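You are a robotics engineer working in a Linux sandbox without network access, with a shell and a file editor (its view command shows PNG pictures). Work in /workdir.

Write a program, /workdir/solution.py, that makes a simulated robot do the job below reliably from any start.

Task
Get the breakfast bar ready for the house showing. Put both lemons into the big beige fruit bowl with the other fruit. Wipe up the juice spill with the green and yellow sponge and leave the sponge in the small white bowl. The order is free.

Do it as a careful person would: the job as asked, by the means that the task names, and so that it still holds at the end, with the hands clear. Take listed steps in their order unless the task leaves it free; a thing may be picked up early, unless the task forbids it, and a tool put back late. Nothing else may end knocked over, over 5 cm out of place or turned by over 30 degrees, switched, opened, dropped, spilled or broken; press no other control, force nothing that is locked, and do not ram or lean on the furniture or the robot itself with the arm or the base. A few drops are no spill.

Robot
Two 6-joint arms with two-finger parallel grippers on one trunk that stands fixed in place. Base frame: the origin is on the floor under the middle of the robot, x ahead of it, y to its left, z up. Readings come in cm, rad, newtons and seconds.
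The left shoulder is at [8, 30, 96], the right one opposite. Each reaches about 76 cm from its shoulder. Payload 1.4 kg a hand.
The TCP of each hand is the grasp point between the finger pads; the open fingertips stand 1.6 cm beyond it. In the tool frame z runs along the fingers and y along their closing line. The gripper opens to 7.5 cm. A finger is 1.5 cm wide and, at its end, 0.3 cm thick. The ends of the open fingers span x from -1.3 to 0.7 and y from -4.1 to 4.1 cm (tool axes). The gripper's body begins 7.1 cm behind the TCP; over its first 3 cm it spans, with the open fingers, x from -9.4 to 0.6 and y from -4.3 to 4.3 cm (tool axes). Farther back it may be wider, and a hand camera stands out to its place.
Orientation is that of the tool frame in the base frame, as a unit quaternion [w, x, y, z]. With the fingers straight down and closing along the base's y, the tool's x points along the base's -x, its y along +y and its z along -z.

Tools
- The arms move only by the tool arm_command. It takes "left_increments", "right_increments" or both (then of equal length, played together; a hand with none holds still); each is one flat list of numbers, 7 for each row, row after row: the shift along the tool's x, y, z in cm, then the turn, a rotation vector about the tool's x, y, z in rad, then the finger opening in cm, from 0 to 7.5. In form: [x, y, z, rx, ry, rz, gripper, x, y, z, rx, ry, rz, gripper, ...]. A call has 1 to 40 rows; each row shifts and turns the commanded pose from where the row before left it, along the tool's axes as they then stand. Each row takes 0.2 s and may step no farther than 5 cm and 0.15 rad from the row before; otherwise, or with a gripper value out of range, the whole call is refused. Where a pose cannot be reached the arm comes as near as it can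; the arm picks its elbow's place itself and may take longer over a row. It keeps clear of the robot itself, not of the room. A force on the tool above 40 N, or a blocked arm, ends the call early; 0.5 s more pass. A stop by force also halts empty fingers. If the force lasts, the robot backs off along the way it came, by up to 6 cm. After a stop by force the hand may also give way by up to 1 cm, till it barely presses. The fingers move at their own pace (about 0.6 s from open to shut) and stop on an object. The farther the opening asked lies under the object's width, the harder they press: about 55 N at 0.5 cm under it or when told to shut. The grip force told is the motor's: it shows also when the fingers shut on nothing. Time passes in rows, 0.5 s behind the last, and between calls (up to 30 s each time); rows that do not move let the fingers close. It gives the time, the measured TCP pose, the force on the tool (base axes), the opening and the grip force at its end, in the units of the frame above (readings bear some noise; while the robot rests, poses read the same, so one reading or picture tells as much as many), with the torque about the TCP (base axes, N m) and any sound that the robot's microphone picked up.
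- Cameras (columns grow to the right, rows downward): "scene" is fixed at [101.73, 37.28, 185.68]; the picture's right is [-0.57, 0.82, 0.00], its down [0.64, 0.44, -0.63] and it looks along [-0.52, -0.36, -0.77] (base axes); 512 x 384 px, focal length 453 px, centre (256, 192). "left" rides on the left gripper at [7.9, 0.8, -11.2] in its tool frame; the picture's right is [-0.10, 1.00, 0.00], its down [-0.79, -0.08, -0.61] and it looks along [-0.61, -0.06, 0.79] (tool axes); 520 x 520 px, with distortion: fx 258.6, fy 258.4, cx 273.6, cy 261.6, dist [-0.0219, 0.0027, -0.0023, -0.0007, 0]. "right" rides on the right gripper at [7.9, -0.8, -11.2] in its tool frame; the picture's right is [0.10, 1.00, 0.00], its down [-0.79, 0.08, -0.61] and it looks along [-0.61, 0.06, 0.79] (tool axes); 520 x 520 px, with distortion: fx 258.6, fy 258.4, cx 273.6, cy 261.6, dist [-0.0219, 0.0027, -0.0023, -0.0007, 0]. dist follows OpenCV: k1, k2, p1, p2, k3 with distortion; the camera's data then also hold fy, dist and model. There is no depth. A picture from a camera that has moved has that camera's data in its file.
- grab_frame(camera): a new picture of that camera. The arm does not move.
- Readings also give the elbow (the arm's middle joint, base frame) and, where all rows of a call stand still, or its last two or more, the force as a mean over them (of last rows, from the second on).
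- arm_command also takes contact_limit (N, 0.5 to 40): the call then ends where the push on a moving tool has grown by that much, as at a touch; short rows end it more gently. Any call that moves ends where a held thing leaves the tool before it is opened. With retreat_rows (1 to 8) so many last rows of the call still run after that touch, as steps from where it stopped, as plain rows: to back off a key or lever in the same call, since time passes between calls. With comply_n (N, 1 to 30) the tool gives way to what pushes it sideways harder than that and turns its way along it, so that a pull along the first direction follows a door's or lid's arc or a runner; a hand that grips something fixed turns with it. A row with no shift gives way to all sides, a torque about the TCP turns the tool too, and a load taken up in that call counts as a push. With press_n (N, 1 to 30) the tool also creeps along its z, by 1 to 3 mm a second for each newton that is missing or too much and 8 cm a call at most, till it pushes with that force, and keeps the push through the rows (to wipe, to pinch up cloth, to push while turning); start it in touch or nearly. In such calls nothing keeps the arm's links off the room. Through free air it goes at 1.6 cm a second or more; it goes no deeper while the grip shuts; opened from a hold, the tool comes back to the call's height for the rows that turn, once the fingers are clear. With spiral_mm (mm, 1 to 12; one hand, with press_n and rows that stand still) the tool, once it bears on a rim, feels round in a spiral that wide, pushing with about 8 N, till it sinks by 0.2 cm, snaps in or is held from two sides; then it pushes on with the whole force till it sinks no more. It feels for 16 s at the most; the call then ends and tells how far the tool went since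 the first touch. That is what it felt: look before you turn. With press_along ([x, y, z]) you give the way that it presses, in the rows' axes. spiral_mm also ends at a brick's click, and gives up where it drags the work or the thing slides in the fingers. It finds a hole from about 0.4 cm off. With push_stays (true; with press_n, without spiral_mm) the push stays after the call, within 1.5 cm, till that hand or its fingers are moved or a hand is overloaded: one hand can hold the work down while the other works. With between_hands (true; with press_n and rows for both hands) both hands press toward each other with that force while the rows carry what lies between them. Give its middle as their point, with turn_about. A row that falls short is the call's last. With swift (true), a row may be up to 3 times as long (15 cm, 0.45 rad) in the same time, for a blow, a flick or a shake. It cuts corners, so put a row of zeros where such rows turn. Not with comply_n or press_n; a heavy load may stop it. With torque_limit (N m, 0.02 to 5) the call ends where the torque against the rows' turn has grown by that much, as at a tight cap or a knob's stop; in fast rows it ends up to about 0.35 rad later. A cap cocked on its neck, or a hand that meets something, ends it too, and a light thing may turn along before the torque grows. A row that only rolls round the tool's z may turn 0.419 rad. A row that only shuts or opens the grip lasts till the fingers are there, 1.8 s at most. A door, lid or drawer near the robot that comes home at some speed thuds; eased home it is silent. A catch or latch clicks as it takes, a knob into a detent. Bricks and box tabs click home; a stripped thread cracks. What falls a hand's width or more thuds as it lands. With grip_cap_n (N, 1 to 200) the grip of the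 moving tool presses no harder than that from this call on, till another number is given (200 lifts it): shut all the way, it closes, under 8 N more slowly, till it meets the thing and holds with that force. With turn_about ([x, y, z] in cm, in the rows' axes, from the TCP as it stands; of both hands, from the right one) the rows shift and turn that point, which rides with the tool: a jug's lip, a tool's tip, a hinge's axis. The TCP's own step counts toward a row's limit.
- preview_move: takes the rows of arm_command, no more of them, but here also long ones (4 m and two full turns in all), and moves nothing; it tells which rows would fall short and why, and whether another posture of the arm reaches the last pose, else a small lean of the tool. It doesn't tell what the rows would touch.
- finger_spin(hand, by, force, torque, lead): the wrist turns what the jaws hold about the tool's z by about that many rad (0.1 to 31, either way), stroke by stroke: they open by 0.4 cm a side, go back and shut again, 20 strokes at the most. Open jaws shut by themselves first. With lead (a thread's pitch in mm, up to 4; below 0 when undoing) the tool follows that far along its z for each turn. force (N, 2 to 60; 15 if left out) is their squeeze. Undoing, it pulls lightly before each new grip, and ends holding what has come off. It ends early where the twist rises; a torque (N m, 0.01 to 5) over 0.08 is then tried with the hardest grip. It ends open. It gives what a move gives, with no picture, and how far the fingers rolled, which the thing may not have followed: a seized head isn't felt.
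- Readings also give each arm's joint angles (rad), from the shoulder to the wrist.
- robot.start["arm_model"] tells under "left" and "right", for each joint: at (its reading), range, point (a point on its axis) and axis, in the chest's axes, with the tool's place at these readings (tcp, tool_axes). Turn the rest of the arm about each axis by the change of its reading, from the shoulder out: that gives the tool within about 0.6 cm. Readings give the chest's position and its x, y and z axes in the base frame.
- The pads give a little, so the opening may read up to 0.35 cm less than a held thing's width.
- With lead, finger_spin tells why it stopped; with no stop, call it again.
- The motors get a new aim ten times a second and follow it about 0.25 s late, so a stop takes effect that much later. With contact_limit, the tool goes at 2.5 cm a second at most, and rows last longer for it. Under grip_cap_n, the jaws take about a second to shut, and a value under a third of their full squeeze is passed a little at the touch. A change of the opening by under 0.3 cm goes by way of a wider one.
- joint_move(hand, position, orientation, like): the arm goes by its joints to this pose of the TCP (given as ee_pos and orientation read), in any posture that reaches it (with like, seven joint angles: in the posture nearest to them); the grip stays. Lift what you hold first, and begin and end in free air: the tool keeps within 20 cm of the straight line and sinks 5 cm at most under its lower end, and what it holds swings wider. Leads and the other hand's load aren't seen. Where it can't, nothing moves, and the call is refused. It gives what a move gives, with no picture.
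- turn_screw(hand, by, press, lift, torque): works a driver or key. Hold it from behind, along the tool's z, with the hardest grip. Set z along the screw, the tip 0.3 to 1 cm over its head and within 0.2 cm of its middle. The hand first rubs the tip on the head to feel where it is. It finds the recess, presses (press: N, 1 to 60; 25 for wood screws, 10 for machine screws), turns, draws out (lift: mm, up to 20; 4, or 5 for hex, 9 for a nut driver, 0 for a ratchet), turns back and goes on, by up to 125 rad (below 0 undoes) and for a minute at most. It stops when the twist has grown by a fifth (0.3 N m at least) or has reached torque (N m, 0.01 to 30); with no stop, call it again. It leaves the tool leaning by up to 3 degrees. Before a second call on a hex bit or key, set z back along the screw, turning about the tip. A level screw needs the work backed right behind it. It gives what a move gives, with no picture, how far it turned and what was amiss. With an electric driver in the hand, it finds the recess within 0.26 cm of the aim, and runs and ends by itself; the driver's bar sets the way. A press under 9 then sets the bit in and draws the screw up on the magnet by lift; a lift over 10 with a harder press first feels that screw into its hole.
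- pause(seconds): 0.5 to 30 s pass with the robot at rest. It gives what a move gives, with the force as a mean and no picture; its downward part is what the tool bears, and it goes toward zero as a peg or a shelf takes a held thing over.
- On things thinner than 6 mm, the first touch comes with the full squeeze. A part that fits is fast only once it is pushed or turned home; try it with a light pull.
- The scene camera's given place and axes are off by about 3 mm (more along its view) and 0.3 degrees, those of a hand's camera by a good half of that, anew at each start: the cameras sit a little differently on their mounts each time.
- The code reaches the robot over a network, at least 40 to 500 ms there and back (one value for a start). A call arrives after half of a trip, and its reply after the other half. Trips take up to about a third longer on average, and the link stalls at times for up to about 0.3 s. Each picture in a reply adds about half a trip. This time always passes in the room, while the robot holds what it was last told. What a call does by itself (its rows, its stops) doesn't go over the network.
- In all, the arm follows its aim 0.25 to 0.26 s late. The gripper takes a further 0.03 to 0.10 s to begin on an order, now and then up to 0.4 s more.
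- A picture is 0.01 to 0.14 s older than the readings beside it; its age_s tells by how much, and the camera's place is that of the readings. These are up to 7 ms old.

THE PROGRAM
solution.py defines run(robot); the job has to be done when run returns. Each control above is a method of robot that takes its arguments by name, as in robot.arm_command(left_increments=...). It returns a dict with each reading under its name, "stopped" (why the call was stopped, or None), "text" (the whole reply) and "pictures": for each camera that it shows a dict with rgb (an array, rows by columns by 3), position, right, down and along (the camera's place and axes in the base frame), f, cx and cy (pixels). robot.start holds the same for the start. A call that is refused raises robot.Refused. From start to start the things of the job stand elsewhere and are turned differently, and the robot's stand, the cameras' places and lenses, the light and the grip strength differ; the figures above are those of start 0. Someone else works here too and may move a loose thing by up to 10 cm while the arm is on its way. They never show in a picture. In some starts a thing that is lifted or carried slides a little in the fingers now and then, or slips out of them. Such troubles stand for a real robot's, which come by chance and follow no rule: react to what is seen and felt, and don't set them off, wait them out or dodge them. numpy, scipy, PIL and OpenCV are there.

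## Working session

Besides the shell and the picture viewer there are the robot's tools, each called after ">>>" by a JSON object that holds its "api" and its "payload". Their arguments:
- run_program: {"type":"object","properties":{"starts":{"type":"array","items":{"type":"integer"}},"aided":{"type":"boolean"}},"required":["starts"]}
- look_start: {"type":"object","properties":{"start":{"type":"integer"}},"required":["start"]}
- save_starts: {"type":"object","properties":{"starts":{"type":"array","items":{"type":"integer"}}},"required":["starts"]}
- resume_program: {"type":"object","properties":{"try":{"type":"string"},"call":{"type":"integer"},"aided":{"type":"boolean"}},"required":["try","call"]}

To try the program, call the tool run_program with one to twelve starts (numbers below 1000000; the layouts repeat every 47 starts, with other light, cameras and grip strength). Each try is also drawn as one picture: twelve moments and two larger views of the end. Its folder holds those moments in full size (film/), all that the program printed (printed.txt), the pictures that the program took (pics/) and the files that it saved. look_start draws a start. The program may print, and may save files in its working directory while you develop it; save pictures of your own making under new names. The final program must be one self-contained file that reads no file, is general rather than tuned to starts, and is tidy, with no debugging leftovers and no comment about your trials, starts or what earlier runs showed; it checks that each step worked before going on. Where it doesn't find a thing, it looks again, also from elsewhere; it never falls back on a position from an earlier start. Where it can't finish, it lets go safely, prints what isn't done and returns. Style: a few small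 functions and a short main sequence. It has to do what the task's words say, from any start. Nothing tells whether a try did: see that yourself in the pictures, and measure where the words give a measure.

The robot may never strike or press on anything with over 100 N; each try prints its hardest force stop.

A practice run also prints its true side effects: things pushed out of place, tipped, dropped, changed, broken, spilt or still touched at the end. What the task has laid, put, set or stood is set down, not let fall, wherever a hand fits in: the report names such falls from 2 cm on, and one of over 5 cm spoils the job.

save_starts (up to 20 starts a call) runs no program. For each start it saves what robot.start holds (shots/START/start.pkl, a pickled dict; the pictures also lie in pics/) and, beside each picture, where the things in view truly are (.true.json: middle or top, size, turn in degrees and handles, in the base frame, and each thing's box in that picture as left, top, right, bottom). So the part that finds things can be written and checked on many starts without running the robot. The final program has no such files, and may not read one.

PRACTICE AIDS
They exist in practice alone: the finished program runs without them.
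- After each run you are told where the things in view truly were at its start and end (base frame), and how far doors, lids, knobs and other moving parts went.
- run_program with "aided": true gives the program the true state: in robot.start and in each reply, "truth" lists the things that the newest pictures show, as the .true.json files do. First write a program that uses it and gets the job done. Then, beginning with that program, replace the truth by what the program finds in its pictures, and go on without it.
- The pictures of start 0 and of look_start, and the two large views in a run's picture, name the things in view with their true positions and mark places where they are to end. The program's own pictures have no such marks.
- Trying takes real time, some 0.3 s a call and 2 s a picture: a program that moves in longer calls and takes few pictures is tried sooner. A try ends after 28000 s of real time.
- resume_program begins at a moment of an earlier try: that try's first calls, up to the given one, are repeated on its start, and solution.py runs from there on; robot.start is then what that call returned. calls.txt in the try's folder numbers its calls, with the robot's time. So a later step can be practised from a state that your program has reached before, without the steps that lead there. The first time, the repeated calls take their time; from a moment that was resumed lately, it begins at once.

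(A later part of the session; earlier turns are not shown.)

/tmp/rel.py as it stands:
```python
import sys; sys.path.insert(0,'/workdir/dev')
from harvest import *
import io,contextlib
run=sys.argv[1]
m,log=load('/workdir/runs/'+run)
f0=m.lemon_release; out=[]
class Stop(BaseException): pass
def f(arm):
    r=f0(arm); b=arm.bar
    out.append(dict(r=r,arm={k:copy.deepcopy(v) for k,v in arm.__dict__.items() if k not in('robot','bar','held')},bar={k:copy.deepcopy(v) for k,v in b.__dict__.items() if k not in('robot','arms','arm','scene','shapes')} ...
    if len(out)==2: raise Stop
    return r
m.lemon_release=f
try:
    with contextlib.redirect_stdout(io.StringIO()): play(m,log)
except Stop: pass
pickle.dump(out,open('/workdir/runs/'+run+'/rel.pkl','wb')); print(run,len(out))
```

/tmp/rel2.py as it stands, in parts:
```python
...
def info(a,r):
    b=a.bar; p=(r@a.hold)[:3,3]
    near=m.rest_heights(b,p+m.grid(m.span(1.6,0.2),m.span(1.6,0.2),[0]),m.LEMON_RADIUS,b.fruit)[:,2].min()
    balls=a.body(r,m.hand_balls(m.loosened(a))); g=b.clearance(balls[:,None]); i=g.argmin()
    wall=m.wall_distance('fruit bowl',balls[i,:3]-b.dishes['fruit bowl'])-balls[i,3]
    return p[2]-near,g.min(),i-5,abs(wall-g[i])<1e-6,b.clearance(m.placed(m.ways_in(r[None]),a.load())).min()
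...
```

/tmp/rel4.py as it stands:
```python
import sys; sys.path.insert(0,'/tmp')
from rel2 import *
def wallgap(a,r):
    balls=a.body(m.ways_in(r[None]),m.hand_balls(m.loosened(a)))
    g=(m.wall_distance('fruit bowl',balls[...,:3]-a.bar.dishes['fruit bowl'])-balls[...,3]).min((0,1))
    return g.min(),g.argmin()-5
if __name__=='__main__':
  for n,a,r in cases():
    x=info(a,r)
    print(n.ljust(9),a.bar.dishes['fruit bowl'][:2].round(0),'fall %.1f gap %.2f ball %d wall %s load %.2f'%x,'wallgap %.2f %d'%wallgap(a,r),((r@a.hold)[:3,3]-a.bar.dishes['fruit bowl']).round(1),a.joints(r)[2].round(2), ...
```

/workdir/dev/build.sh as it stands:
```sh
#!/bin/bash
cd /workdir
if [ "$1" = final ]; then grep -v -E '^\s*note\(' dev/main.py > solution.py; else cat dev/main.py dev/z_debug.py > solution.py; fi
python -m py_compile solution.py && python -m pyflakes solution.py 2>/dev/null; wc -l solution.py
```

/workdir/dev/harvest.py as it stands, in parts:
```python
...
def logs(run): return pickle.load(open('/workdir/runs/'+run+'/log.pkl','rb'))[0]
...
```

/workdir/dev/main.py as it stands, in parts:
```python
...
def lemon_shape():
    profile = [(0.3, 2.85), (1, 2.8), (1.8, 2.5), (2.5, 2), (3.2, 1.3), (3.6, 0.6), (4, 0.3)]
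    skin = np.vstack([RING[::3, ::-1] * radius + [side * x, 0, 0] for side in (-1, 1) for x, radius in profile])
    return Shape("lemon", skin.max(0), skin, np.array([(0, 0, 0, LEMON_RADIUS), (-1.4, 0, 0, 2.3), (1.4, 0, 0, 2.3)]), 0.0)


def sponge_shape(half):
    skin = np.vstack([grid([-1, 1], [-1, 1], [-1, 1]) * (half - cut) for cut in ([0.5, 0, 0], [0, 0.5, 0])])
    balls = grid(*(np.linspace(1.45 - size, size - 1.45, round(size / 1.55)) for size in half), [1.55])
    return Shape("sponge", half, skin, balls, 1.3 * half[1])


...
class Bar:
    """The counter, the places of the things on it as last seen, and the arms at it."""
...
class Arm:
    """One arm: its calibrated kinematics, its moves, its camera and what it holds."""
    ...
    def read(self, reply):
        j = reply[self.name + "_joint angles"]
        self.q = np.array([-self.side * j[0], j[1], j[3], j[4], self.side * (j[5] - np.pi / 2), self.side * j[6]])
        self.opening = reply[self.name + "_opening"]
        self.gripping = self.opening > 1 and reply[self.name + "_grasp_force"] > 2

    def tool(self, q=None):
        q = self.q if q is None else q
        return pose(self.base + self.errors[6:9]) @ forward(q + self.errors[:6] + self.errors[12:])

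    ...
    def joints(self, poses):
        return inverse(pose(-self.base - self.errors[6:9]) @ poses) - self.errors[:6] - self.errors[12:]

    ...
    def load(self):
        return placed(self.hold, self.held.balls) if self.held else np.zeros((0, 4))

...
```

>>> {"api": "run_program", "payload": {"starts": [892520,589946,15054,499680,687827,551698,318769,807949,43,44,45,46]}}

```text
start 892520: the program ran to its end; ended at 430 s after 257 calls; force stops 0; side effects: none; picture: runs/056_start892520/film.png
truly, at the start (base frame, cm): lemon middle [45.2, 33.7, 96.2], turned 63.0 degrees; fruit bowl middle [57.0, 1.0, 100.5], turned 90.0 degrees; lemon middle [54.5, 31.8, 95.8], turned 140.0 degrees; sponge middle [37.7, -23.8, 94.1]; cereal bowl middle [44.8, -51.5, 95.9], turned 94.0 degrees; side plate middle [51.0, 31.0, 93.5], turned 90.0 degrees
truly, at the end (base frame, cm): lemon middle [46.7, 8.6, 103.9], turned 23.0 degrees; fruit bowl middle [57.0, 1.0, 100.5], turned 90.0 degrees; lemon middle [45.2, -0.1, 103.1], turned 95.0 degrees; sponge middle [44.8, -51.8, 96.6]; cereal bowl middle [44.8, -51.5, 95.9], turned 94.0 degrees; side plate middle [51.0, 31.0, 93.5], turned 90.0 degrees; orange middle [53.2, 10.3, 101.6], turned -50.0 degrees; orange middle [49.2, -5.5, 101.7], turned 22.0 degrees; apple middle [49.5, 3.8, 100.0], turned -154.0 degrees; orange middle [56.0, 5.4, 97.7], turned 88.0 degrees; apple middle [58.0, -6.9, 99.6], turned -101.0 degrees; orange middle [53.5, -1.6, 97.5], turned 132.0 degrees
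Done: both lemons in the fruit bowl
Done: spill wiped up
Done: sponge in the small bowl
Done: hands clear

start 589946: the program ran to its end; ended at 478 s after 291 calls; force stops 0; side effects: none; picture: runs/056_start589946/film.png
truly, at the start (base frame, cm): lemon middle [55.2, 38.7, 96.2], turned 63.0 degrees; fruit bowl middle [67.0, 6.0, 100.5], turned 90.0 degrees; lemon middle [64.5, 36.8, 95.8], turned 140.0 degrees; sponge middle [46.5, -19.4, 94.1]; cereal bowl middle [48.4, -38.2, 95.9], turned 13.0 degrees; side plate middle [61.0, 36.0, 93.5], turned 90.0 degrees; orange middle [59.2, -0.5, 101.8], turned 22.0 degrees
truly, at the end (base frame, cm): lemon middle [56.6, 13.4, 104.2], turned 46.0 degrees; fruit bowl middle [67.0, 6.0, 100.5], turned 90.0 degrees; lemon middle [55.0, 4.7, 102.9], turned 132.0 degrees; sponge middle [48.6, -38.2, 96.5]; cereal bowl middle [48.4, -38.2, 95.9], turned 13.0 degrees; side plate middle [61.0, 36.0, 93.5], turned 90.0 degrees; orange middle [63.0, 15.2, 101.6], turned -50.0 degrees; apple middle [59.5, 8.8, 100.0], turned -153.0 degrees
Done: both lemons in the fruit bowl
Done: spill wiped up
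Done: sponge in the small bowl
Done: hands clear

start 15054: the program ran to its end; ended at 432 s after 290 calls; force stops 0; side effects: none; picture: runs/056_start15054/film.png
truly, at the start (base frame, cm): lemon middle [55.2, 33.7, 96.2], turned 63.0 degrees; fruit bowl middle [67.0, 1.0, 100.5], turned 90.0 degrees; lemon middle [64.5, 31.8, 95.8], turned 140.0 degrees; sponge middle [53.9, -24.8, 94.1]; cereal bowl middle [51.9, -38.6, 95.9], turned -12.0 degrees; side plate middle [61.0, 31.0, 93.5], turned 90.0 degrees; orange middle [59.2, -5.5, 101.8], turned 22.0 degrees; orange middle [62.8, 10.1, 101.6], turned -53.0 degrees; apple middle [59.3, 3.7, 100.0], turned -152.0 degrees; orange middle [65.9, 5.4, 97.7], turned 90.0 degrees; orange middle [63.5, -1.5, 97.5], turned 132.0 degrees
truly, at the end (base frame, cm): lemon middle [56.6, 8.3, 104.3], turned 53.0 degrees; fruit bowl middle [67.0, 1.0, 100.5], turned 90.0 degrees; lemon middle [62.9, 13.7, 106.6], turned 100.0 degrees; sponge middle [51.9, -38.6, 96.5]; cereal bowl middle [51.9, -38.6, 95.9], turned -12.0 degrees; side plate middle [61.0, 31.0, 93.5], turned 90.0 degrees; orange middle [63.1, 10.2, 101.6], turned -50.0 degrees; orange middle [59.2, -5.5, 101.8], turned 22.0 degrees
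Done: both lemons in the fruit bowl
Done: spill wiped up
Done: sponge in the small bowl
Done: hands clear

start 499680: the program ran to its end; ended at 556 s after 262 calls; force stops 0; side effects: none; picture: runs/056_start499680/film.png
truly, at the start (base frame, cm): lemon middle [55.2, 33.7, 96.2], turned 63.0 degrees; fruit bowl middle [67.0, 1.0, 100.5], turned 90.0 degrees; lemon middle [64.5, 31.8, 95.8], turned 140.0 degrees; sponge middle [49.7, -23.5, 94.1]; cereal bowl middle [62.8, -45.9, 95.9], turned 119.0 degrees; side plate middle [61.0, 31.0, 93.5], turned 90.0 degrees; orange middle [59.2, -5.5, 101.8], turned 22.0 degrees; orange middle [62.8, 10.1, 101.6], turned -53.0 degrees; apple middle [59.3, 3.7, 100.0], turned -152.0 degrees; orange middle [65.9, 5.4, 97.7], turned 90.0 degrees; orange middle [63.5, -1.5, 97.5], turned 132.0 degrees
truly, at the end (base frame, cm): lemon middle [56.5, 8.2, 104.2], turned 55.0 degrees; fruit bowl middle [67.0, 1.0, 100.5], turned 90.0 degrees; lemon middle [55.1, -0.3, 103.1], turned 97.0 degrees; sponge middle [63.0, -46.1, 96.6]; cereal bowl middle [62.8, -45.9, 95.9], turned 119.0 degrees; side plate middle [61.0, 31.0, 93.5], turned 90.0 degrees; orange middle [63.1, 10.3, 101.6], turned -50.0 degrees; orange middle [59.3, -5.6, 101.8], turned 21.0 degrees
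Done: both lemons in the fruit bowl
Done: spill wiped up
Done: sponge in the small bowl
Done: hands clear

start 687827: the program ran to its end; ended at 450 s after 289 calls; force stops 0; side effects: none; picture: runs/056_start687827/film.png
truly, at the start (base frame, cm): lemon middle [45.2, 33.7, 96.2], turned 63.0 degrees; fruit bowl middle [57.0, 1.0, 100.5], turned 90.0 degrees; lemon middle [54.5, 31.8, 95.8], turned 140.0 degrees; sponge middle [37.9, -28.4, 94.1]; cereal bowl middle [56.2, -44.3, 95.9], turned -60.0 degrees; side plate middle [51.0, 31.0, 93.5], turned 90.0 degrees
truly, at the end (base frame, cm): lemon middle [46.4, 8.3, 104.2], turned 45.0 degrees; fruit bowl middle [56.9, 1.1, 100.5], turned 91.0 degrees; lemon middle [45.0, -0.4, 103.1], turned 145.0 degrees; sponge middle [56.4, -44.1, 96.6]; cereal bowl middle [56.2, -44.3, 95.9], turned -60.0 degrees; side plate middle [51.0, 31.0, 93.5], turned 90.0 degrees; orange middle [52.9, 10.2, 101.6], turned -49.0 degrees; orange middle [49.3, -5.6, 101.7], turned 22.0 degrees; apple middle [49.4, 3.7, 100.0], turned -150.0 degrees; orange middle [55.9, 5.4, 97.7], turned 89.0 degrees; apple middle [58.1, -6.9, 99.6], turned -99.0 degrees
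Done: both lemons in the fruit bowl
Done: spill wiped up
Done: sponge in the small bowl
Done: hands clear

start 551698: the program ran to its end; ended at 433 s after 275 calls; force stops 0; side effects: none; picture: runs/056_start551698/film.png
truly, at the start (base frame, cm): lemon middle [45.2, 43.7, 96.2], turned 63.0 degrees; fruit bowl middle [57.0, 11.0, 100.5], turned 90.0 degrees; lemon middle [54.5, 41.8, 95.8], turned 140.0 degrees; sponge middle [41.0, -13.4, 94.1]; cereal bowl middle [59.0, -33.6, 95.9], turned -47.0 degrees; side plate middle [51.0, 41.0, 93.5], turned 90.0 degrees; orange middle [52.8, 20.1, 101.6], turned -53.0 degrees; apple middle [49.3, 13.7, 100.0], turned -152.0 degrees
truly, at the end (base frame, cm): lemon middle [46.6, 18.4, 104.5], turned 32.0 degrees; fruit bowl middle [57.0, 11.0, 100.5], turned 90.0 degrees; lemon middle [44.9, 9.6, 103.1], turned 125.0 degrees; sponge middle [59.2, -33.7, 96.6]; cereal bowl middle [59.0, -33.6, 95.9], turned -47.0 degrees; side plate middle [51.0, 41.0, 93.5], turned 90.0 degrees; orange middle [53.0, 20.2, 101.6], turned -51.0 degrees; apple middle [49.4, 13.8, 100.0], turned -153.0 degrees; orange middle [56.0, 15.4, 97.7], turned 90.0 degrees; orange middle [49.2, 4.5, 101.8], turned 21.0 degrees; orange middle [53.5, 8.5, 97.5], turned 132.0 degrees; apple middle [63.0, 16.3, 99.4], turned -50.0 degrees; orange middle [60.8, 9.4, 97.6], turned 166.0 degrees
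Done: both lemons in the fruit bowl
Done: spill wiped up
Done: sponge in the small bowl
Done: hands clear

start 318769: the program ran to its end; ended at 409 s after 260 calls; force stops 0; side effects: none; picture: runs/056_start318769/film.png
truly, at the start (base frame, cm): lemon middle [45.2, 33.7, 96.2], turned 63.0 degrees; fruit bowl middle [57.0, 1.0, 100.5], turned 90.0 degrees; lemon middle [54.5, 31.8, 95.8], turned 140.0 degrees; sponge middle [40.8, -24.9, 94.1]; cereal bowl middle [54.3, -41.3, 95.9], turned -69.0 degrees; side plate middle [51.0, 31.0, 93.5], turned 90.0 degrees; orange middle [52.8, 10.1, 101.6], turned -53.0 degrees
truly, at the end (base frame, cm): lemon middle [46.5, 8.4, 104.3], turned 38.0 degrees; fruit bowl middle [57.0, 1.0, 100.5], turned 90.0 degrees; lemon middle [44.9, -0.4, 103.0], turned 128.0 degrees; sponge middle [54.4, -41.4, 96.5]; cereal bowl middle [54.3, -41.3, 95.9], turned -69.0 degrees; side plate middle [51.0, 31.0, 93.5], turned 90.0 degrees; orange middle [53.0, 10.2, 101.6], turned -52.0 degrees; orange middle [49.2, -5.6, 101.8], turned 21.0 degrees; apple middle [49.4, 3.8, 100.0], turned -152.0 degrees; apple middle [57.9, -6.9, 99.6], turned -100.0 degrees; orange middle [56.0, 5.4, 97.7], turned 90.0 degrees; orange middle [53.5, -1.5, 97.5], turned 132.0 degrees
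Done: both lemons in the fruit bowl
Done: spill wiped up
Done: sponge in the small bowl
Done: hands clear

start 807949: the program ran to its end; ended at 447 s after 267 calls; force stops 0; side effects: none; picture: runs/056_start807949/film.png
truly, at the start (base frame, cm): lemon middle [55.2, 28.7, 96.2], turned 63.0 degrees; fruit bowl middle [67.0, -4.0, 100.5], turned 90.0 degrees; lemon middle [64.5, 26.8, 95.8], turned 140.0 degrees; sponge middle [49.0, -29.7, 94.1]; cereal bowl middle [51.9, -48.5, 95.9], turned -135.0 degrees; side plate middle [61.0, 26.0, 93.5], turned 90.0 degrees; orange middle [59.2, -10.5, 101.8], turned 22.0 degrees; orange middle [63.5, -6.5, 97.5], turned 132.0 degrees; apple middle [59.3, -1.3, 100.0], turned -152.0 degrees; orange middle [62.8, 5.1, 101.6], turned -53.0 degrees; apple middle [67.9, -11.9, 99.6], turned -100.0 degrees
truly, at the end (base frame, cm): lemon middle [56.8, 3.7, 104.1], turned 58.0 degrees; fruit bowl middle [67.0, -4.0, 100.5], turned 90.0 degrees; lemon middle [55.5, -5.9, 102.3], turned 118.0 degrees; sponge middle [52.0, -48.6, 96.5]; cereal bowl middle [51.9, -48.5, 95.9], turned -135.0 degrees; side plate middle [61.0, 26.0, 93.5], turned 90.0 degrees; orange middle [59.7, -11.0, 101.8], turned 22.0 degrees
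Done: both lemons in the fruit bowl
Done: spill wiped up
Done: sponge in the small bowl
Done: hands clear

start 43: the program ran to its end; ended at 407 s after 267 calls; force stops 0; side effects: lemon was let fall 3 cm into its place; picture: runs/056_start43/film.png
truly, at the start (base frame, cm): lemon middle [60.2, 28.7, 96.2], turned 63.0 degrees; fruit bowl middle [72.0, -4.0, 100.5], turned 90.0 degrees; lemon middle [69.5, 26.8, 95.8], turned 140.0 degrees; sponge middle [50.4, -33.6, 94.1]; cereal bowl middle [57.4, -52.1, 95.9], turned -46.0 degrees; side plate middle [66.0, 26.0, 93.5], turned 90.0 degrees; orange middle [67.8, 5.1, 101.6], turned -53.0 degrees; orange middle [64.2, -10.5, 101.8], turned 22.0 degrees; apple middle [64.3, -1.3, 100.0], turned -152.0 degrees; orange middle [70.9, 0.4, 97.7], turned 90.0 degrees
truly, at the end (base frame, cm): lemon middle [62.1, 3.0, 104.6], turned 58.0 degrees; fruit bowl middle [72.0, -4.0, 100.5], turned 90.0 degrees; lemon middle [60.3, -5.3, 102.6], turned -16.0 degrees; sponge middle [57.6, -52.1, 96.5]; cereal bowl middle [57.4, -52.1, 95.9], turned -47.0 degrees; orange middle [64.2, -10.5, 101.7], turned 21.0 degrees; side plate middle [66.0, 26.0, 93.5], turned 90.0 degrees
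Trouble: there is no room in the fruit bowl
Done: both lemons in the fruit bowl
Done: spill wiped up
Done: sponge in the small bowl
Done: hands clear

start 44: the program ran to its end; ended at 561 s after 288 calls; force stops 0; side effects: none; picture: runs/056_start44/film.png
truly, at the start (base frame, cm): lemon middle [55.2, 33.7, 96.2], turned 63.0 degrees; fruit bowl middle [67.0, 1.0, 100.5], turned 90.0 degrees; lemon middle [64.5, 31.8, 95.8], turned 140.0 degrees; sponge middle [49.6, -24.3, 94.1]; cereal bowl middle [53.0, -40.0, 95.9], turned 180.0 degrees; side plate middle [61.0, 31.0, 93.5], turned 90.0 degrees; orange middle [62.8, 10.1, 101.6], turned -53.0 degrees; orange middle [59.2, -5.5, 101.8], turned 22.0 degrees; apple middle [59.3, 3.7, 100.0], turned -152.0 degrees; orange middle [65.9, 5.4, 97.7], turned 90.0 degrees; orange middle [63.5, -1.5, 97.5], turned 132.0 degrees
truly, at the end (base frame, cm): lemon middle [56.6, 8.3, 104.5], turned 42.0 degrees; fruit bowl middle [67.0, 1.0, 100.5], turned 90.0 degrees; lemon middle [55.4, -0.4, 103.1], turned -23.0 degrees; sponge middle [53.2, -40.0, 96.5]; cereal bowl middle [53.0, -40.0, 95.9], turned 180.0 degrees; side plate middle [61.0, 31.0, 93.5], turned 90.0 degrees; orange middle [63.0, 10.2, 101.6], turned -51.0 degrees; orange middle [59.3, -5.6, 101.7], turned 21.0 degrees
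Done: both lemons in the fruit bowl
Done: spill wiped up
Done: sponge in the small bowl
Done: hands clear

start 45: the program ran to its end; ended at 545 s after 289 calls; force stops 0; side effects: none; picture: runs/056_start45/film.png
truly, at the start (base frame, cm): lemon middle [60.2, 33.7, 96.2], turned 63.0 degrees; fruit bowl middle [72.0, 1.0, 100.5], turned 90.0 degrees; lemon middle [69.5, 31.8, 95.8], turned 140.0 degrees; sponge middle [58.0, -23.0, 94.1]; cereal bowl middle [61.7, -41.5, 95.9], turned -122.0 degrees; orange middle [64.2, -5.5, 101.8], turned 22.0 degrees; side plate middle [66.0, 31.0, 93.5], turned 90.0 degrees; orange middle [68.5, -1.5, 97.5], turned 132.0 degrees; apple middle [72.9, -6.9, 99.6], turned -100.0 degrees; apple middle [64.3, 3.7, 100.0], turned -152.0 degrees
truly, at the end (base frame, cm): lemon middle [60.0, -0.1, 103.0], turned 59.0 degrees; fruit bowl middle [72.0, 1.0, 100.5], turned 90.0 degrees; lemon middle [60.8, -6.1, 107.1], turned 47.0 degrees; sponge middle [62.1, -41.5, 96.6]; cereal bowl middle [61.7, -41.5, 95.9], turned -122.0 degrees; side plate middle [66.0, 31.0, 93.5], turned 90.0 degrees
Done: both lemons in the fruit bowl
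Done: spill wiped up
Done: sponge in the small bowl
Done: hands clear

start 46: the program ran to its end; ended at 432 s after 290 calls; force stops 0; side effects: none; picture: runs/056_start46/film.png
truly, at the start (base frame, cm): lemon middle [55.2, 33.7, 96.2], turned 63.0 degrees; fruit bowl middle [67.0, 1.0, 100.5], turned 90.0 degrees; lemon middle [64.5, 31.8, 95.8], turned 140.0 degrees; sponge middle [47.8, -25.2, 94.1]; cereal bowl middle [61.5, -40.9, 95.9], turned -81.0 degrees; side plate middle [61.0, 31.0, 93.5], turned 90.0 degrees; orange middle [59.2, -5.5, 101.8], turned 22.0 degrees; orange middle [62.8, 10.1, 101.6], turned -53.0 degrees; apple middle [59.3, 3.7, 100.0], turned -152.0 degrees; orange middle [65.9, 5.4, 97.7], turned 90.0 degrees; orange middle [63.5, -1.5, 97.5], turned 132.0 degrees
truly, at the end (base frame, cm): lemon middle [56.8, 8.1, 104.7], turned 63.0 degrees; fruit bowl middle [67.0, 1.0, 100.5], turned 90.0 degrees; lemon middle [55.2, -0.3, 103.3], turned 94.0 degrees; sponge middle [61.9, -40.7, 96.5]; cereal bowl middle [61.5, -40.9, 95.9], turned -81.0 degrees; side plate middle [61.0, 31.0, 93.5], turned 90.0 degrees; orange middle [59.2, -5.6, 101.8], turned 21.0 degrees; orange middle [62.9, 10.1, 101.6], turned -52.0 degrees
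Done: both lemons in the fruit bowl
Done: spill wiped up
Done: sponge in the small bowl
Done: hands clear
```

```bash
cd /workdir; cp solution.py dev/old/final_056.py; python dev/endview.py 056; cat dev/rebuild.py; cat dev/pics.py
```

```text
"""Rebuild the left arm's calibrated views of a final-build run from its saved pictures."""
import sys; sys.path.insert(0,'/workdir/dev')
from harvest import *
import json,glob,cv2,os
def rebuild(m,run,like,upto,sets):
    start=dict(logs(like)[0][2]); P='/workdir/runs/%s/pics/'%run
    def pic(n,c):
        d=json.load(open(P+'%03d_%s.json'%(n,c))); d['rgb']=np.ascontiguousarray(cv2.imread(P+'%03d_%s.png'%(n,c))[...,::-1])
        return {**start['pictures'][c],**d}
    class R: pass
    r=R(); r.start={**start,'pictures':{**start['pictures'],'scene':pic(0,'scene')}}
    b=m.Bar(r); a=b.arm=b.arms[1]
    mount=np.linalg.inv(m.pose(a.base)@m.forward(a.q))@m.View(start['pictures']['left']).pose
    m.find(b,[b.scene],'fruit bowl'); a.read=lambda x:None; r.pause=lambda **k:None; V={}; b.floor=m.TOP
    for f in sorted(glob.glob(P+'*_left.png'))[1:]:
        n=int(os.path.basename(f)[:3])
        if n>upto: break
        p=pic(n,'left'); a.q=m.inverse(m.pose(-a.base)@m.View(p).pose@np.linalg.inv(mount))
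        r.grab_frame=lambda **k:{'pictures':{'left':p}}
        V[n]=a.look(); V[n].call=n; V[n].tool=a.tool()
        for s in sets:
            if s[-2]==n:
                sv=m.View(pic(s[-1],'scene')); sv.call=s[-1]; sv.blank_out(a.limbs(a.q)).blank_out(a.body(a.tool()))
                yield b,a,[V[k] for k in s[:-1]]+[sv]
"""pics.py RUN camera from to [cols size]: sheet of a run's saved pictures (works for the final build)."""
import sys; sys.path.insert(0,'/workdir/dev')
from harvest import *
import glob,cv2,os
ims=[]
for f in sorted(glob.glob(f'/workdir/runs/{sys.argv[1]}/pics/*{sys.argv[2]}*.png')):
    n=int(os.path.basename(f)[:3])
    if int(sys.argv[3])<=n<=int(sys.argv[4]):
        p=cv2.imread(f)[...,::-1]; im=np.zeros((520,520,3),np.uint8); im[:p.shape[0],:p.shape[1]]=p
        cv2.putText(im,str(n),(5,30),0,1.1,(0,255,255),2); ims.append(im)
sheet(ims,int(sys.argv[5]) if len(sys.argv)>5 else 6,int(sys.argv[6]) if len(sys.argv)>6 else 300); print(len(ims))
```

View /tmp/m.png

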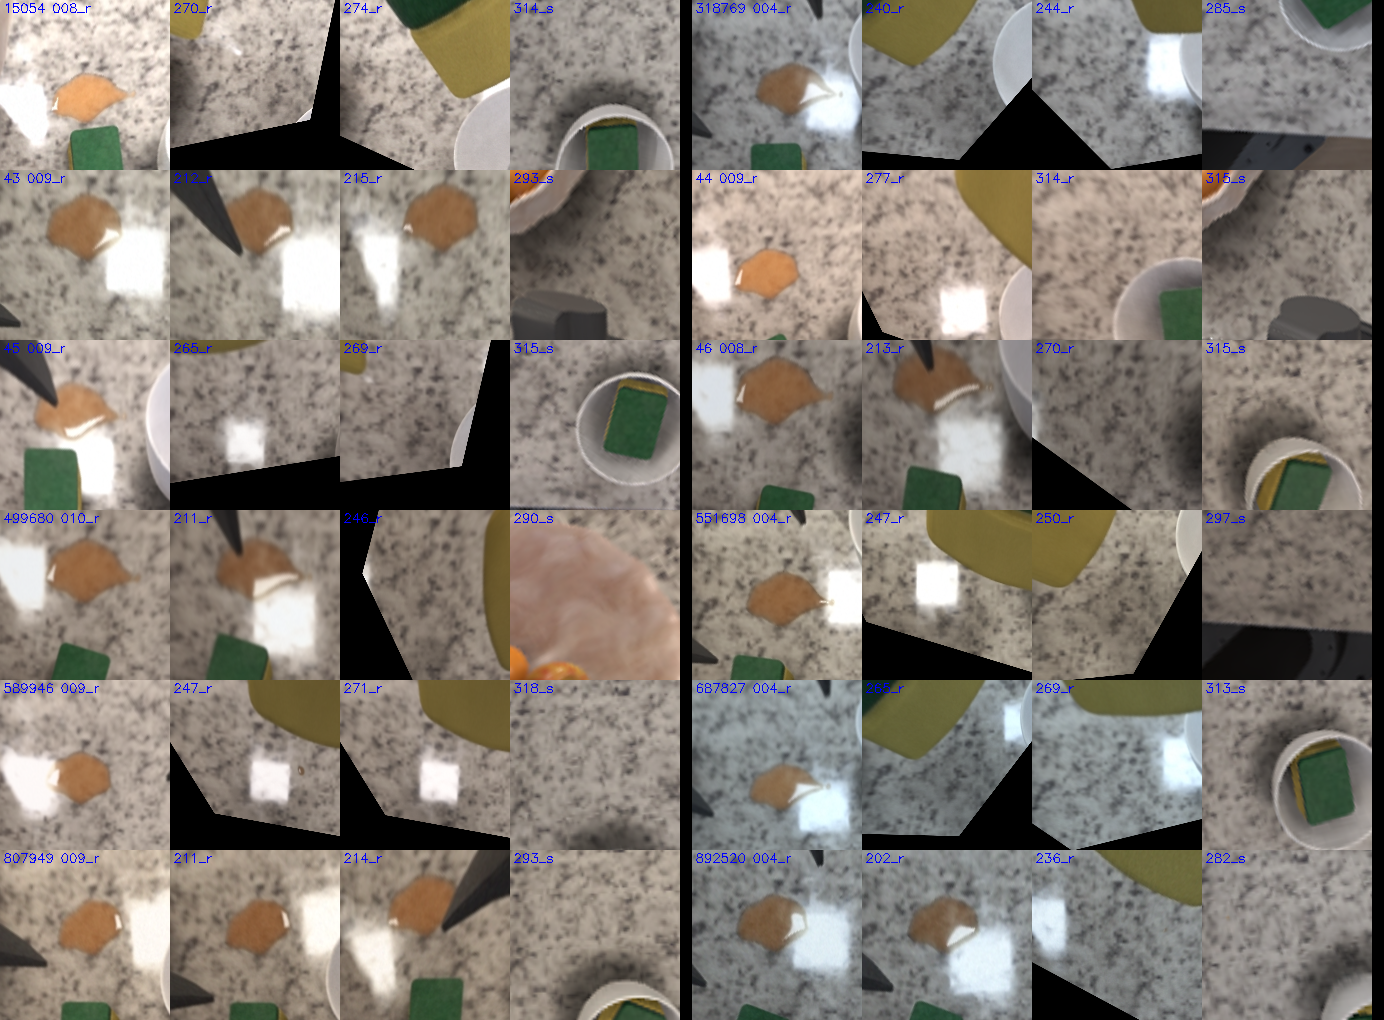

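View /workdir/runs/056_start43/film.png

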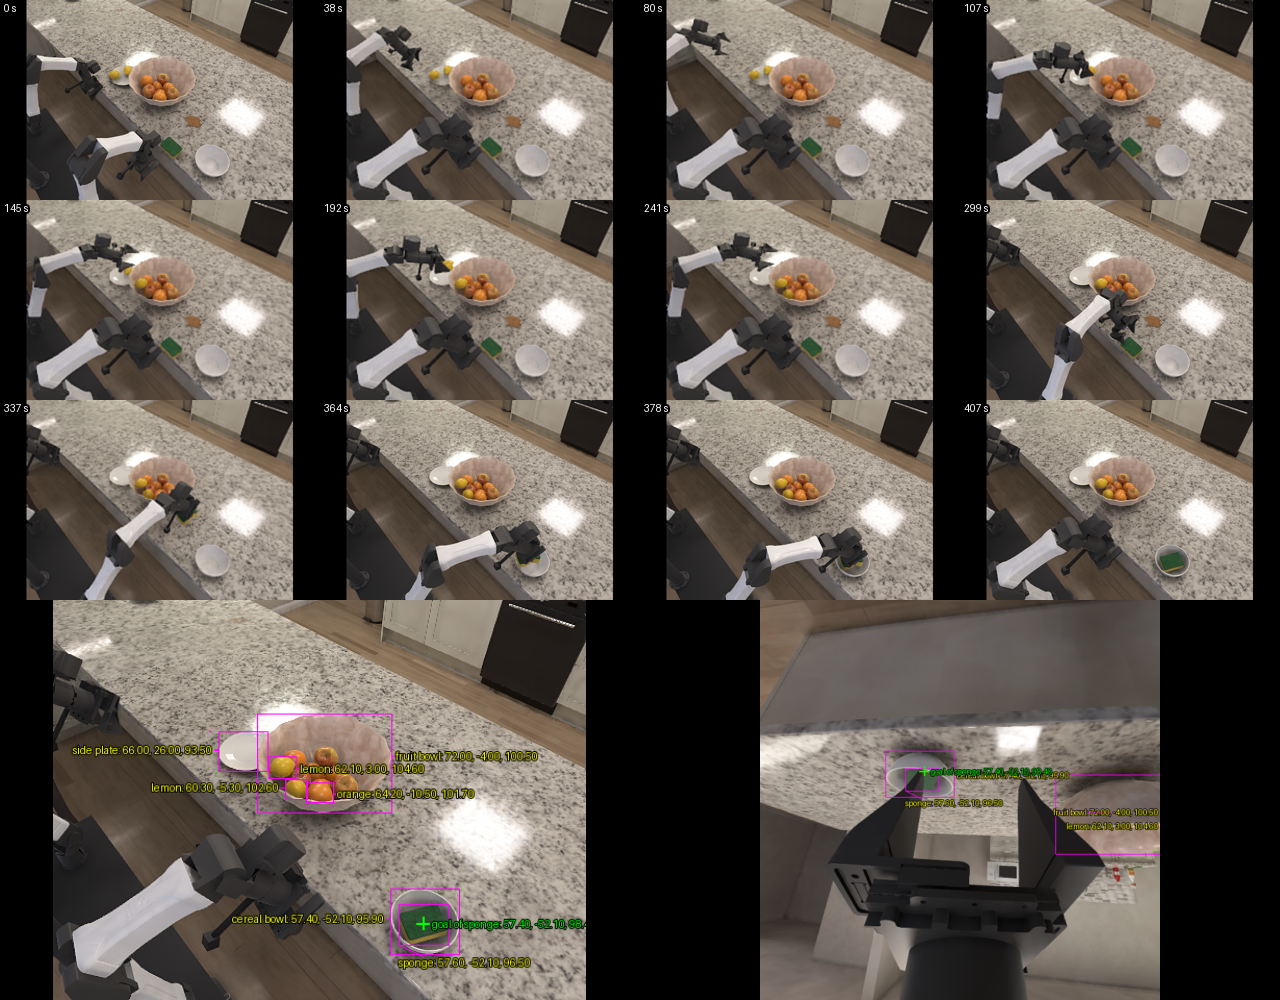

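```bash
cd /workdir; dev/build.sh; python -c "print([43+47*k for k in (0,311,1207,5003)],[45+47*k for k in (0,777)])"
```

```text
1273 solution.py
[43, 14660, 56772, 235184] [45, 36564]
```

>>> {"api": "run_program", "payload": {"starts": [43,14660,56772,235184,45,36564]}}

```text
start 43: the program ran to its end; ended at 460 s after 280 calls; force stops 0; side effects: lemon was let fall 4 cm into its place; picture: runs/057_start43/film.png
truly, at the start (base frame, cm): lemon middle [60.2, 28.7, 96.2], turned 63.0 degrees; fruit bowl middle [72.0, -4.0, 100.5], turned 90.0 degrees; lemon middle [69.5, 26.8, 95.8], turned 140.0 degrees; sponge middle [50.4, -33.6, 94.1]; cereal bowl middle [57.4, -52.1, 95.9], turned -46.0 degrees; side plate middle [66.0, 26.0, 93.5], turned 90.0 degrees; orange middle [67.8, 5.1, 101.6], turned -53.0 degrees; orange middle [64.2, -10.5, 101.8], turned 22.0 degrees; apple middle [64.3, -1.3, 100.0], turned -152.0 degrees; orange middle [70.9, 0.4, 97.7], turned 90.0 degrees
truly, at the end (base frame, cm): lemon middle [61.6, 3.0, 104.5], turned 99.0 degrees; fruit bowl middle [72.0, -4.0, 100.5], turned 90.0 degrees; lemon middle [60.2, -5.6, 103.0], turned -20.0 degrees; sponge middle [64.1, -45.5, 96.5]; cereal bowl middle [64.0, -45.5, 95.9], turned -47.0 degrees; orange middle [64.2, -10.5, 101.7], turned 22.0 degrees; side plate middle [66.0, 26.0, 93.5], turned 90.0 degrees

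start 14660: the program ran to its end; ended at 477 s after 279 calls; force stops 0; side effects: lemon was let fall 3 cm into its place; picture: runs/057_start14660/film.png
truly, at the start (base frame, cm): lemon middle [60.2, 28.7, 96.2], turned 63.0 degrees; fruit bowl middle [72.0, -4.0, 100.5], turned 90.0 degrees; lemon middle [69.5, 26.8, 95.8], turned 140.0 degrees; sponge middle [50.4, -33.6, 94.1]; cereal bowl middle [57.4, -52.1, 95.9], turned -46.0 degrees; side plate middle [66.0, 26.0, 93.5], turned 90.0 degrees; orange middle [67.8, 5.1, 101.6], turned -53.0 degrees; orange middle [64.2, -10.5, 101.8], turned 22.0 degrees; apple middle [64.3, -1.3, 100.0], turned -152.0 degrees; orange middle [70.9, 0.4, 97.7], turned 90.0 degrees
truly, at the end (base frame, cm): lemon middle [61.7, 3.1, 104.6], turned 54.0 degrees; fruit bowl middle [72.0, -4.0, 100.5], turned 90.0 degrees; lemon middle [68.4, 8.9, 106.4], turned 130.0 degrees; sponge middle [57.5, -52.3, 96.5]; cereal bowl middle [57.4, -52.1, 95.9], turned -46.0 degrees; side plate middle [66.0, 26.0, 93.5], turned 90.0 degrees; orange middle [64.2, -10.5, 101.8], turned 22.0 degrees

start 56772: the program ran to its end; ended at 516 s after 258 calls; force stops 0; side effects: lemon was let fall 4 cm into its place; picture: runs/057_start56772/film.png
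truly, at the start (base frame, cm): lemon middle [60.2, 28.7, 96.2], turned 63.0 degrees; fruit bowl middle [72.0, -4.0, 100.5], turned 90.0 degrees; lemon middle [69.5, 26.8, 95.8], turned 140.0 degrees; sponge middle [50.4, -33.6, 94.1]; cereal bowl middle [57.4, -52.1, 95.9], turned -46.0 degrees; side plate middle [66.0, 26.0, 93.5], turned 90.0 degrees; orange middle [67.8, 5.1, 101.6], turned -53.0 degrees; orange middle [64.2, -10.5, 101.8], turned 22.0 degrees; apple middle [64.3, -1.3, 100.0], turned -152.0 degrees; orange middle [70.9, 0.4, 97.7], turned 90.0 degrees
truly, at the end (base frame, cm): lemon middle [62.0, 3.1, 104.5], turned 56.0 degrees; fruit bowl middle [72.0, -4.0, 100.5], turned 90.0 degrees; lemon middle [60.2, -5.2, 103.1], turned 13.0 degrees; sponge middle [57.4, -52.3, 96.5]; cereal bowl middle [57.4, -52.1, 95.9], turned -47.0 degrees; side plate middle [66.0, 26.0, 93.5], turned 90.0 degrees; orange middle [64.2, -10.5, 101.7], turned 22.0 degrees

start 235184: the program ran to its end; ended at 532 s after 302 calls; force stops 0; side effects: none; picture: runs/057_start235184/film.png
truly, at the start (base frame, cm): lemon middle [60.2, 28.7, 96.2], turned 63.0 degrees; fruit bowl middle [72.0, -4.0, 100.5], turned 90.0 degrees; lemon middle [69.5, 26.8, 95.8], turned 140.0 degrees; sponge middle [50.4, -33.6, 94.1]; cereal bowl middle [57.4, -52.1, 95.9], turned -46.0 degrees; side plate middle [66.0, 26.0, 93.5], turned 90.0 degrees; orange middle [67.8, 5.1, 101.6], turned -53.0 degrees; orange middle [64.2, -10.5, 101.8], turned 22.0 degrees; apple middle [64.3, -1.3, 100.0], turned -152.0 degrees; orange middle [70.9, 0.4, 97.7], turned 90.0 degrees
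truly, at the end (base frame, cm): lemon middle [62.0, 2.9, 104.7], turned 49.0 degrees; fruit bowl middle [72.0, -4.0, 100.5], turned 90.0 degrees; lemon middle [67.6, 8.9, 106.4], turned 117.0 degrees; sponge middle [57.4, -52.4, 96.5]; cereal bowl middle [57.4, -52.1, 95.9], turned -46.0 degrees; orange middle [64.1, -10.5, 101.7], turned 22.0 degrees; side plate middle [66.0, 26.0, 93.5], turned 90.0 degrees

start 45: the program ran to its end; ended at 578 s after 287 calls; force stops 0; side effects: none; picture: runs/057_start45/film.png
truly, at the start (base frame, cm): lemon middle [60.2, 33.7, 96.2], turned 63.0 degrees; fruit bowl middle [72.0, 1.0, 100.5], turned 90.0 degrees; lemon middle [69.5, 31.8, 95.8], turned 140.0 degrees; sponge middle [58.0, -23.0, 94.1]; cereal bowl middle [61.7, -41.5, 95.9], turned -122.0 degrees; orange middle [64.2, -5.5, 101.8], turned 22.0 degrees; side plate middle [66.0, 31.0, 93.5], turned 90.0 degrees; orange middle [68.5, -1.5, 97.5], turned 132.0 degrees; apple middle [72.9, -6.9, 99.6], turned -100.0 degrees; apple middle [64.3, 3.7, 100.0], turned -152.0 degrees
truly, at the end (base frame, cm): lemon middle [62.0, 8.0, 104.7], turned 72.0 degrees; fruit bowl middle [72.0, 1.0, 100.5], turned 90.0 degrees; lemon middle [67.3, 13.6, 106.7], turned 92.0 degrees; sponge middle [61.8, -41.5, 96.5]; cereal bowl middle [61.7, -41.5, 95.9], turned -122.0 degrees; side plate middle [66.0, 31.0, 93.5], turned 90.0 degrees

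start 36564: the program ran to its end; ended at 637 s after 306 calls; force stops 0; side effects: none; picture: runs/057_start36564/film.png
truly, at the start (base frame, cm): lemon middle [60.2, 33.7, 96.2], turned 63.0 degrees; fruit bowl middle [72.0, 1.0, 100.5], turned 90.0 degrees; lemon middle [69.5, 31.8, 95.8], turned 140.0 degrees; sponge middle [58.0, -23.0, 94.1]; cereal bowl middle [61.7, -41.5, 95.9], turned -122.0 degrees; orange middle [64.2, -5.5, 101.8], turned 22.0 degrees; side plate middle [66.0, 31.0, 93.5], turned 90.0 degrees; orange middle [68.5, -1.5, 97.5], turned 132.0 degrees; apple middle [72.9, -6.9, 99.6], turned -100.0 degrees; apple middle [64.3, 3.7, 100.0], turned -152.0 degrees
truly, at the end (base frame, cm): lemon middle [61.7, 8.0, 104.7], turned 66.0 degrees; fruit bowl middle [72.0, 1.0, 100.5], turned 90.0 degrees; lemon middle [67.3, 13.6, 106.6], turned 78.0 degrees; sponge middle [61.8, -41.5, 96.5]; cereal bowl middle [61.7, -41.5, 95.9], turned -122.0 degrees; side plate middle [66.0, 31.0, 93.5], turned 90.0 degrees
```

```bash
cd /workdir; for d in runs/057_*; do echo $d; grep -E "Trouble|NOT DONE|hollows|plan|left over" $d/printed.txt | cut -c1-170 | awk '/left over/{print;next} /Trouble|NOT/{print;next} /hollows/{print;n=0;next} {n++; if(n==2)print}'; done; (for r in 43 14660 56772; do python /tmp/rel.py 057_start$r; done > /tmp/o1.txt 2>&1 &); for r in 235184 45 36564; do python /tmp/rel.py 057_start$r; done; sleep 5; cat /tmp/o1.txt
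```

```text
runs/057_start14660
    hollows [[-9.8, 7.5, 11.1], [-11.2, -1.2, 10.0], [3.0, 10.8, 9.5], [0.8, 0.5, 10.3], [-2.8, -11.2, 10.4], [10.5, 0.0, 8.5], [8.5, -5.8, 8.4]]
    plan 3.92 9.3 [ 62.67   2.91 105.8 ] y [0.34 0.93 0.14] z [ 0.87 -0.26 -0.42] gap -0.34
    hollows [[-11.5, -1.0, 10.0], [3.0, 10.5, 9.1], [1.0, 0.0, 10.6], [-3.2, -11.2, 10.4], [10.5, -0.2, 8.5], [8.5, -6.2, 8.6]]
Trouble: there is no room in the fruit bowl
    hollows [[-4.2, 1.2, 4.3], [-4.2, 1.0, 4.3], [-4.2, 0.8, 4.3], [-4.2, 0.5, 4.3], [-4.5, 0.0, 4.3], [-4.2, 0.2, 4.3], [-4.2, 0.0, 4.3], [-4.2, -0.2, 4.3]]
Trouble: there is no room in the fruit bowl
    hollows [[-4.2, 1.2, 4.3], [-4.2, 1.0, 4.3], [-4.2, 0.8, 4.3], [-4.2, 0.5, 4.3], [-4.5, 0.0, 4.3], [-4.2, 0.2, 4.3], [-4.2, 0.0, 4.3], [-4.2, -0.2, 4.3]]
Trouble: there is no room in the fruit bowl
    hollows [[-6.5, 12.2, 14.2], [-4.2, 1.2, 4.3], [-4.2, 1.0, 4.3], [-4.2, 0.8, 4.3], [-4.2, 0.5, 4.3], [-4.5, 0.0, 4.3], [-4.2, 0.2, 4.3], [-4.2, 0.0, 4.3]]
    plan 4.2 4.73 [ 66.46   8.28 108.24] y [0.35 0.92 0.2 ] z [ 0.91 -0.28 -0.31] gap 0.59
    left over 0 2 0
runs/057_start235184
    hollows [[-10.2, 8.0, 12.4], [-12.0, -1.5, 10.8], [2.0, 10.8, 9.1], [1.0, 6.0, 11.4], [0.8, 0.0, 9.8], [-3.2, -11.2, 10.3], [10.0, 0.5, 8.2], [8.0, -6.5, 8.4]]
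    plan 4.55 6.47 [ 63.54   3.67 106.27] y [0.35 0.93 0.13] z [ 0.86 -0.27 -0.43] gap 0.2
Trouble: the lemon is no longer where it was
    hollows [[-6.2, 12.2, 14.1], [-12.2, -1.3, 11.2], [2.8, 10.8, 9.6], [0.0, 0.2, 10.0], [-4.0, -11.2, 10.9], [9.8, 0.0, 7.7], [7.5, -6.8, 8.1]]
    plan 3.99 4.22 [ 66.99   9.11 108.19] y [0.36 0.91 0.21] z [ 0.9  -0.27 -0.34] gap 0.72
    left over 0 0 0
runs/057_start36564
    hollows [[-10.2, 7.7, 12.1], [-12.0, -1.5, 11.1], [2.2, 10.5, 8.9], [-0.5, 0.0, 10.8], [-3.5, -11.2, 10.4], [9.8, -0.2, 7.8], [7.5, -6.2, 7.8]]
    plan 2.32 4.97 [ 60.25   8.72 105.89] y [0.24 0.95 0.2 ] z [ 0.85 -0.11 -0.52] gap 0.06
    hollows [[-12.0, -1.8, 11.2], [-6.5, 12.2, 14.4], [2.5, 10.8, 9.3], [1.0, 6.0, 12.0], [0.2, -0.2, 10.2], [-3.2, -11.5, 10.7], [10.0, 0.0, 8.1], [8.0, -6.8, 8.5]]
    plan 3.79 4.71 [ 64.33  13.93 107.91] y [0.55 0.81 0.19] z [ 0.78 -0.43 -0.45] gap 0.48
    left over 0 74 42
    left over 0 28 0
runs/057_start43
    hollows [[-9.8, 7.8, 11.6], [-12.0, -1.2, 10.8], [3.0, 10.5, 9.1], [1.0, 0.2, 10.6], [-3.2, -11.2, 10.4], [10.2, -0.2, 8.3], [8.0, -6.3, 8.2]]
    plan 6.03 8.41 [ 63.41   3.91 106.3 ] y [0.33 0.93 0.14] z [ 0.87 -0.24 -0.42] gap 0.11
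    hollows [[-12.5, -3.0, 12.4], [3.0, 10.8, 9.6], [0.5, 1.8, 9.2], [-3.5, -11.5, 10.8], [10.0, 0.0, 8.1], [7.8, -6.8, 8.4]]
    plan 3.97 5.86 [ 61.14  -6.57 106.8 ] y [ 0.53  0.82 -0.22] z [ 0.75 -0.57 -0.33] gap 0.21
    left over 0 0 0
Trouble: the small bowl is no longer where it was
runs/057_start45
    hollows [[-9.8, 7.5, 11.1], [-11.8, -1.5, 10.5], [2.8, 10.5, 9.1], [1.2, 5.2, 11.8], [0.5, -0.5, 10.4], [-3.2, -11.8, 11.0], [10.2, -0.5, 8.3], [7.8, -6.8, 8.4]]
    plan 3.45 5.35 [ 62.09   7.44 105.48] y [0.31 0.94 0.16] z [ 0.83 -0.19 -0.53] gap 0.2
    hollows [[-6.5, 12.2, 14.4], [-11.8, -2.2, 10.7], [2.5, 10.2, 8.6], [0.2, -0.2, 10.2], [-3.0, -12.0, 11.2], [10.2, -0.5, 8.3], [7.8, -6.8, 8.4]]
    plan 4.05 5.04 [ 65.4   12.91 107.75] y [0.56 0.81 0.19] z [ 0.78 -0.44 -0.45] gap 0.44
    left over 0 92 86
    left over 0 0 0
runs/057_start56772
    hollows [[-10.2, 7.2, 11.7], [-12.0, -1.3, 10.8], [2.2, 10.8, 9.2], [0.2, 0.0, 9.4], [-3.5, -11.0, 10.0], [9.8, 0.2, 7.9], [7.8, -6.2, 8.0]]
    plan 4.12 8.17 [ 62.73   3.65 106.24] y [0.27 0.95 0.17] z [ 0.89 -0.17 -0.42] gap -0.16
    hollows [[-12.2, -1.3, 11.1], [2.0, 10.8, 9.1], [0.0, -0.2, 10.1], [-3.8, -11.2, 10.6], [9.8, 0.0, 7.7], [7.5, -6.8, 8.1]]
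    plan 9.39 13.28 [ 61.25  -5.82 106.25] y [ 0.53  0.82 -0.22] z [ 0.75 -0.58 -0.33] gap -0.14
    left over 0 0 0
057_start235184 2
057_start45 2
057_start36564 2
057_start43 2
057_start14660 2
057_start56772 2
```

```bash
cd /workdir; ls runs/057_start43; cat > /tmp/rel8.py <<'E'
import sys; sys.path.insert(0,'/tmp')
from rel6 import *
def cases2(pat):
    for f in sorted(glob.glob('/workdir/runs/%s*/rel.pkl'%pat)):
        for k,d in enumerate(pickle.load(open(f,'rb'))):
            b=m.Bar.__new__(m.Bar); b.__dict__.update(d['bar']); b.shapes={'lemon':m.lemon_shape(),'sponge':m.sponge_shape(m.SPONGE_HALF)}
            a=m.Arm.__new__(m.Arm); a.__dict__.update(d['arm']); a.bar=b; a.held=b.shapes['lemon']
            yield f.split('/')[-2],k,a,d['r']
if __name__=='__main__':
  for run,k,a,r in cases2(sys.argv[1]):
    L=logs(run); ops=[]; g=7.5
    for i,(name,args,rep) in enumerate(L):
        if name=='arm_command' and 'grip_cap_n' in args and 'left_increments' in args:
            n=args['left_increments'][6]
            if g==0 and n>0: ops.append(i)
            g=n
    i=ops[k]; op=a.opening; x=info(a,r)
    a.read(L[i-1][2]); p0=(a.tool()@a.hold)[:3,3]; a.read(L[i+1][2]); p1=(a.tool()@a.hold)[:3,3]; a.opening=op
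    c=a.bar.dishes['fruit bowl']*[1,1,0]
    print(run,k,'bowl',c[:2].round(1),'plan',((r@a.hold)[:3,3]-c).round(1),'at',(p0-c).round(1),'after',(p1-c).round(1),'hold',a.hold[:3,3].round(1),'ball %d wall %s'%x[2:4],'axis',(r@a.hold)[:3,0].round(2),'q',a.joints(r).round(2))
E
python /tmp/rel8.py 057
```

```text
calls.txt
film
film.png
log.pkl
pics
printed.txt
rel.pkl
solution.py
057_start14660 0 bowl [72.1 -4.5] plan [ -9.2   7.3 106. ] at [ -9.5   7.2 108.2] after [ -9.3   7.1 108.3] hold [-0.3 -0.   0.1] ball 27 wall True axis [ 0.93 -0.32 -0.15] q [-0.46  0.8   0.79  0.54  0.13 -0.08]
057_start14660 1 bowl [72.1 -4.5] plan [ -5.9  12.8 108.3] at [ -5.7  12.9 108.4] after [ -5.5  12.9 108.8] hold [ 0.   0.  -0.3] ball 2 wall True axis [ 0.9  -0.38  0.2 ] q [-0.34  0.79  0.83  0.39  0.02 -0.19]
057_start235184 0 bowl [72.5 -3.6] plan [ -8.9   7.2 106.8] at [ -8.6   6.9 107.8] after [ -8.6   6.8 108. ] hold [-0.5  0.  -0.1] ball 28 wall True axis [ 0.93 -0.36  0.06] q [-0.44  0.9   0.61  0.63  0.11 -0.08]
057_start235184 1 bowl [72.5 -3.6] plan [ -5.8  12.8 108.2] at [ -5.6  12.7 108.3] after [ -5.5  12.9 108.5] hold [ 0.1  0.  -0.3] ball 18 wall False axis [ 0.9 -0.4  0.2] q [-0.33  0.87  0.64  0.52  0.02 -0.21]
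057_start36564 0 bowl [70.3  1.1] plan [-10.    7.4 106.5] at [-10.    7.5 106.9] after [-10.    7.4 106.8] hold [-0.6  0.  -0.2] ball 27 wall True axis [ 0.95 -0.19 -0.24] q [-0.45  0.76  0.77  0.65  0.31 -0.08]
057_start36564 1 bowl [70.3  1.1] plan [ -6.   12.8 108.2] at [ -5.7  12.2 108.3] after [ -5.9  12.4 108. ] hold [-0.3  0.  -0.1] ball 16 wall False axis [ 0.8  -0.58  0.15] q [-0.23  0.78  0.73  0.59 -0.21 -0.35]
057_start43 0 bowl [72.6 -3.4] plan [ -9.1   7.2 106.8] at [ -8.4   6.7 107.4] after [ -8.2   6.6 107.5] hold [-0.5 -0.  -0.1] ball 28 wall True axis [ 0.94 -0.31 -0.11] q [-0.45  0.84  0.7   0.59  0.14 -0.08]
057_start43 1 bowl [72.6 -3.4] plan [-11.7  -3.  107.1] at [-11.2  -3.4 107.9] after [-11.1  -3.4 108. ] hold [-0.2  0.  -0.4] ball 26 wall True axis [ 0.84 -0.49  0.22] q [-0.52  0.93  0.61  0.48 -0.15  0.19]
057_start45 0 bowl [71.1  0.1] plan [ -9.    7.3 105.8] at [ -8.7   7.1 106.3] after [ -8.7   6.9 106.4] hold [-0.3 -0.  -0.1] ball 28 wall True axis [ 0.93 -0.28 -0.23] q [-0.42  0.7   0.88  0.59  0.2  -0.1 ]
057_start45 1 bowl [71.1  0.1] plan [ -5.7  12.8 108.2] at [ -5.5  12.2 108.6] after [ -5.5  12.3 108.6] hold [-0.4  0.  -0.2] ball 27 wall True axis [ 0.78 -0.59  0.22] q [-0.22  0.71  0.85  0.53 -0.22 -0.36]
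057_start56772 0 bowl [72.4 -3.7] plan [ -9.6   7.2 106.6] at [ -9.6   7.1 107.2] after [ -9.5   7.  107.4] hold [-0.4 -0.  -0.1] ball 12 wall True axis [ 0.96 -0.25 -0.09] q [-0.48  0.87  0.65  0.61  0.24 -0.06]
057_start56772 1 bowl [72.4 -3.7] plan [-11.2  -2.1 106.6] at [-10.5  -2.2 107.6] after [-10.6  -2.4 107.8] hold [-0.4  0.  -0.1] ball 29 wall True axis [ 0.84 -0.51  0.17] q [-0.49  0.94  0.61  0.47 -0.17  0.19]
```

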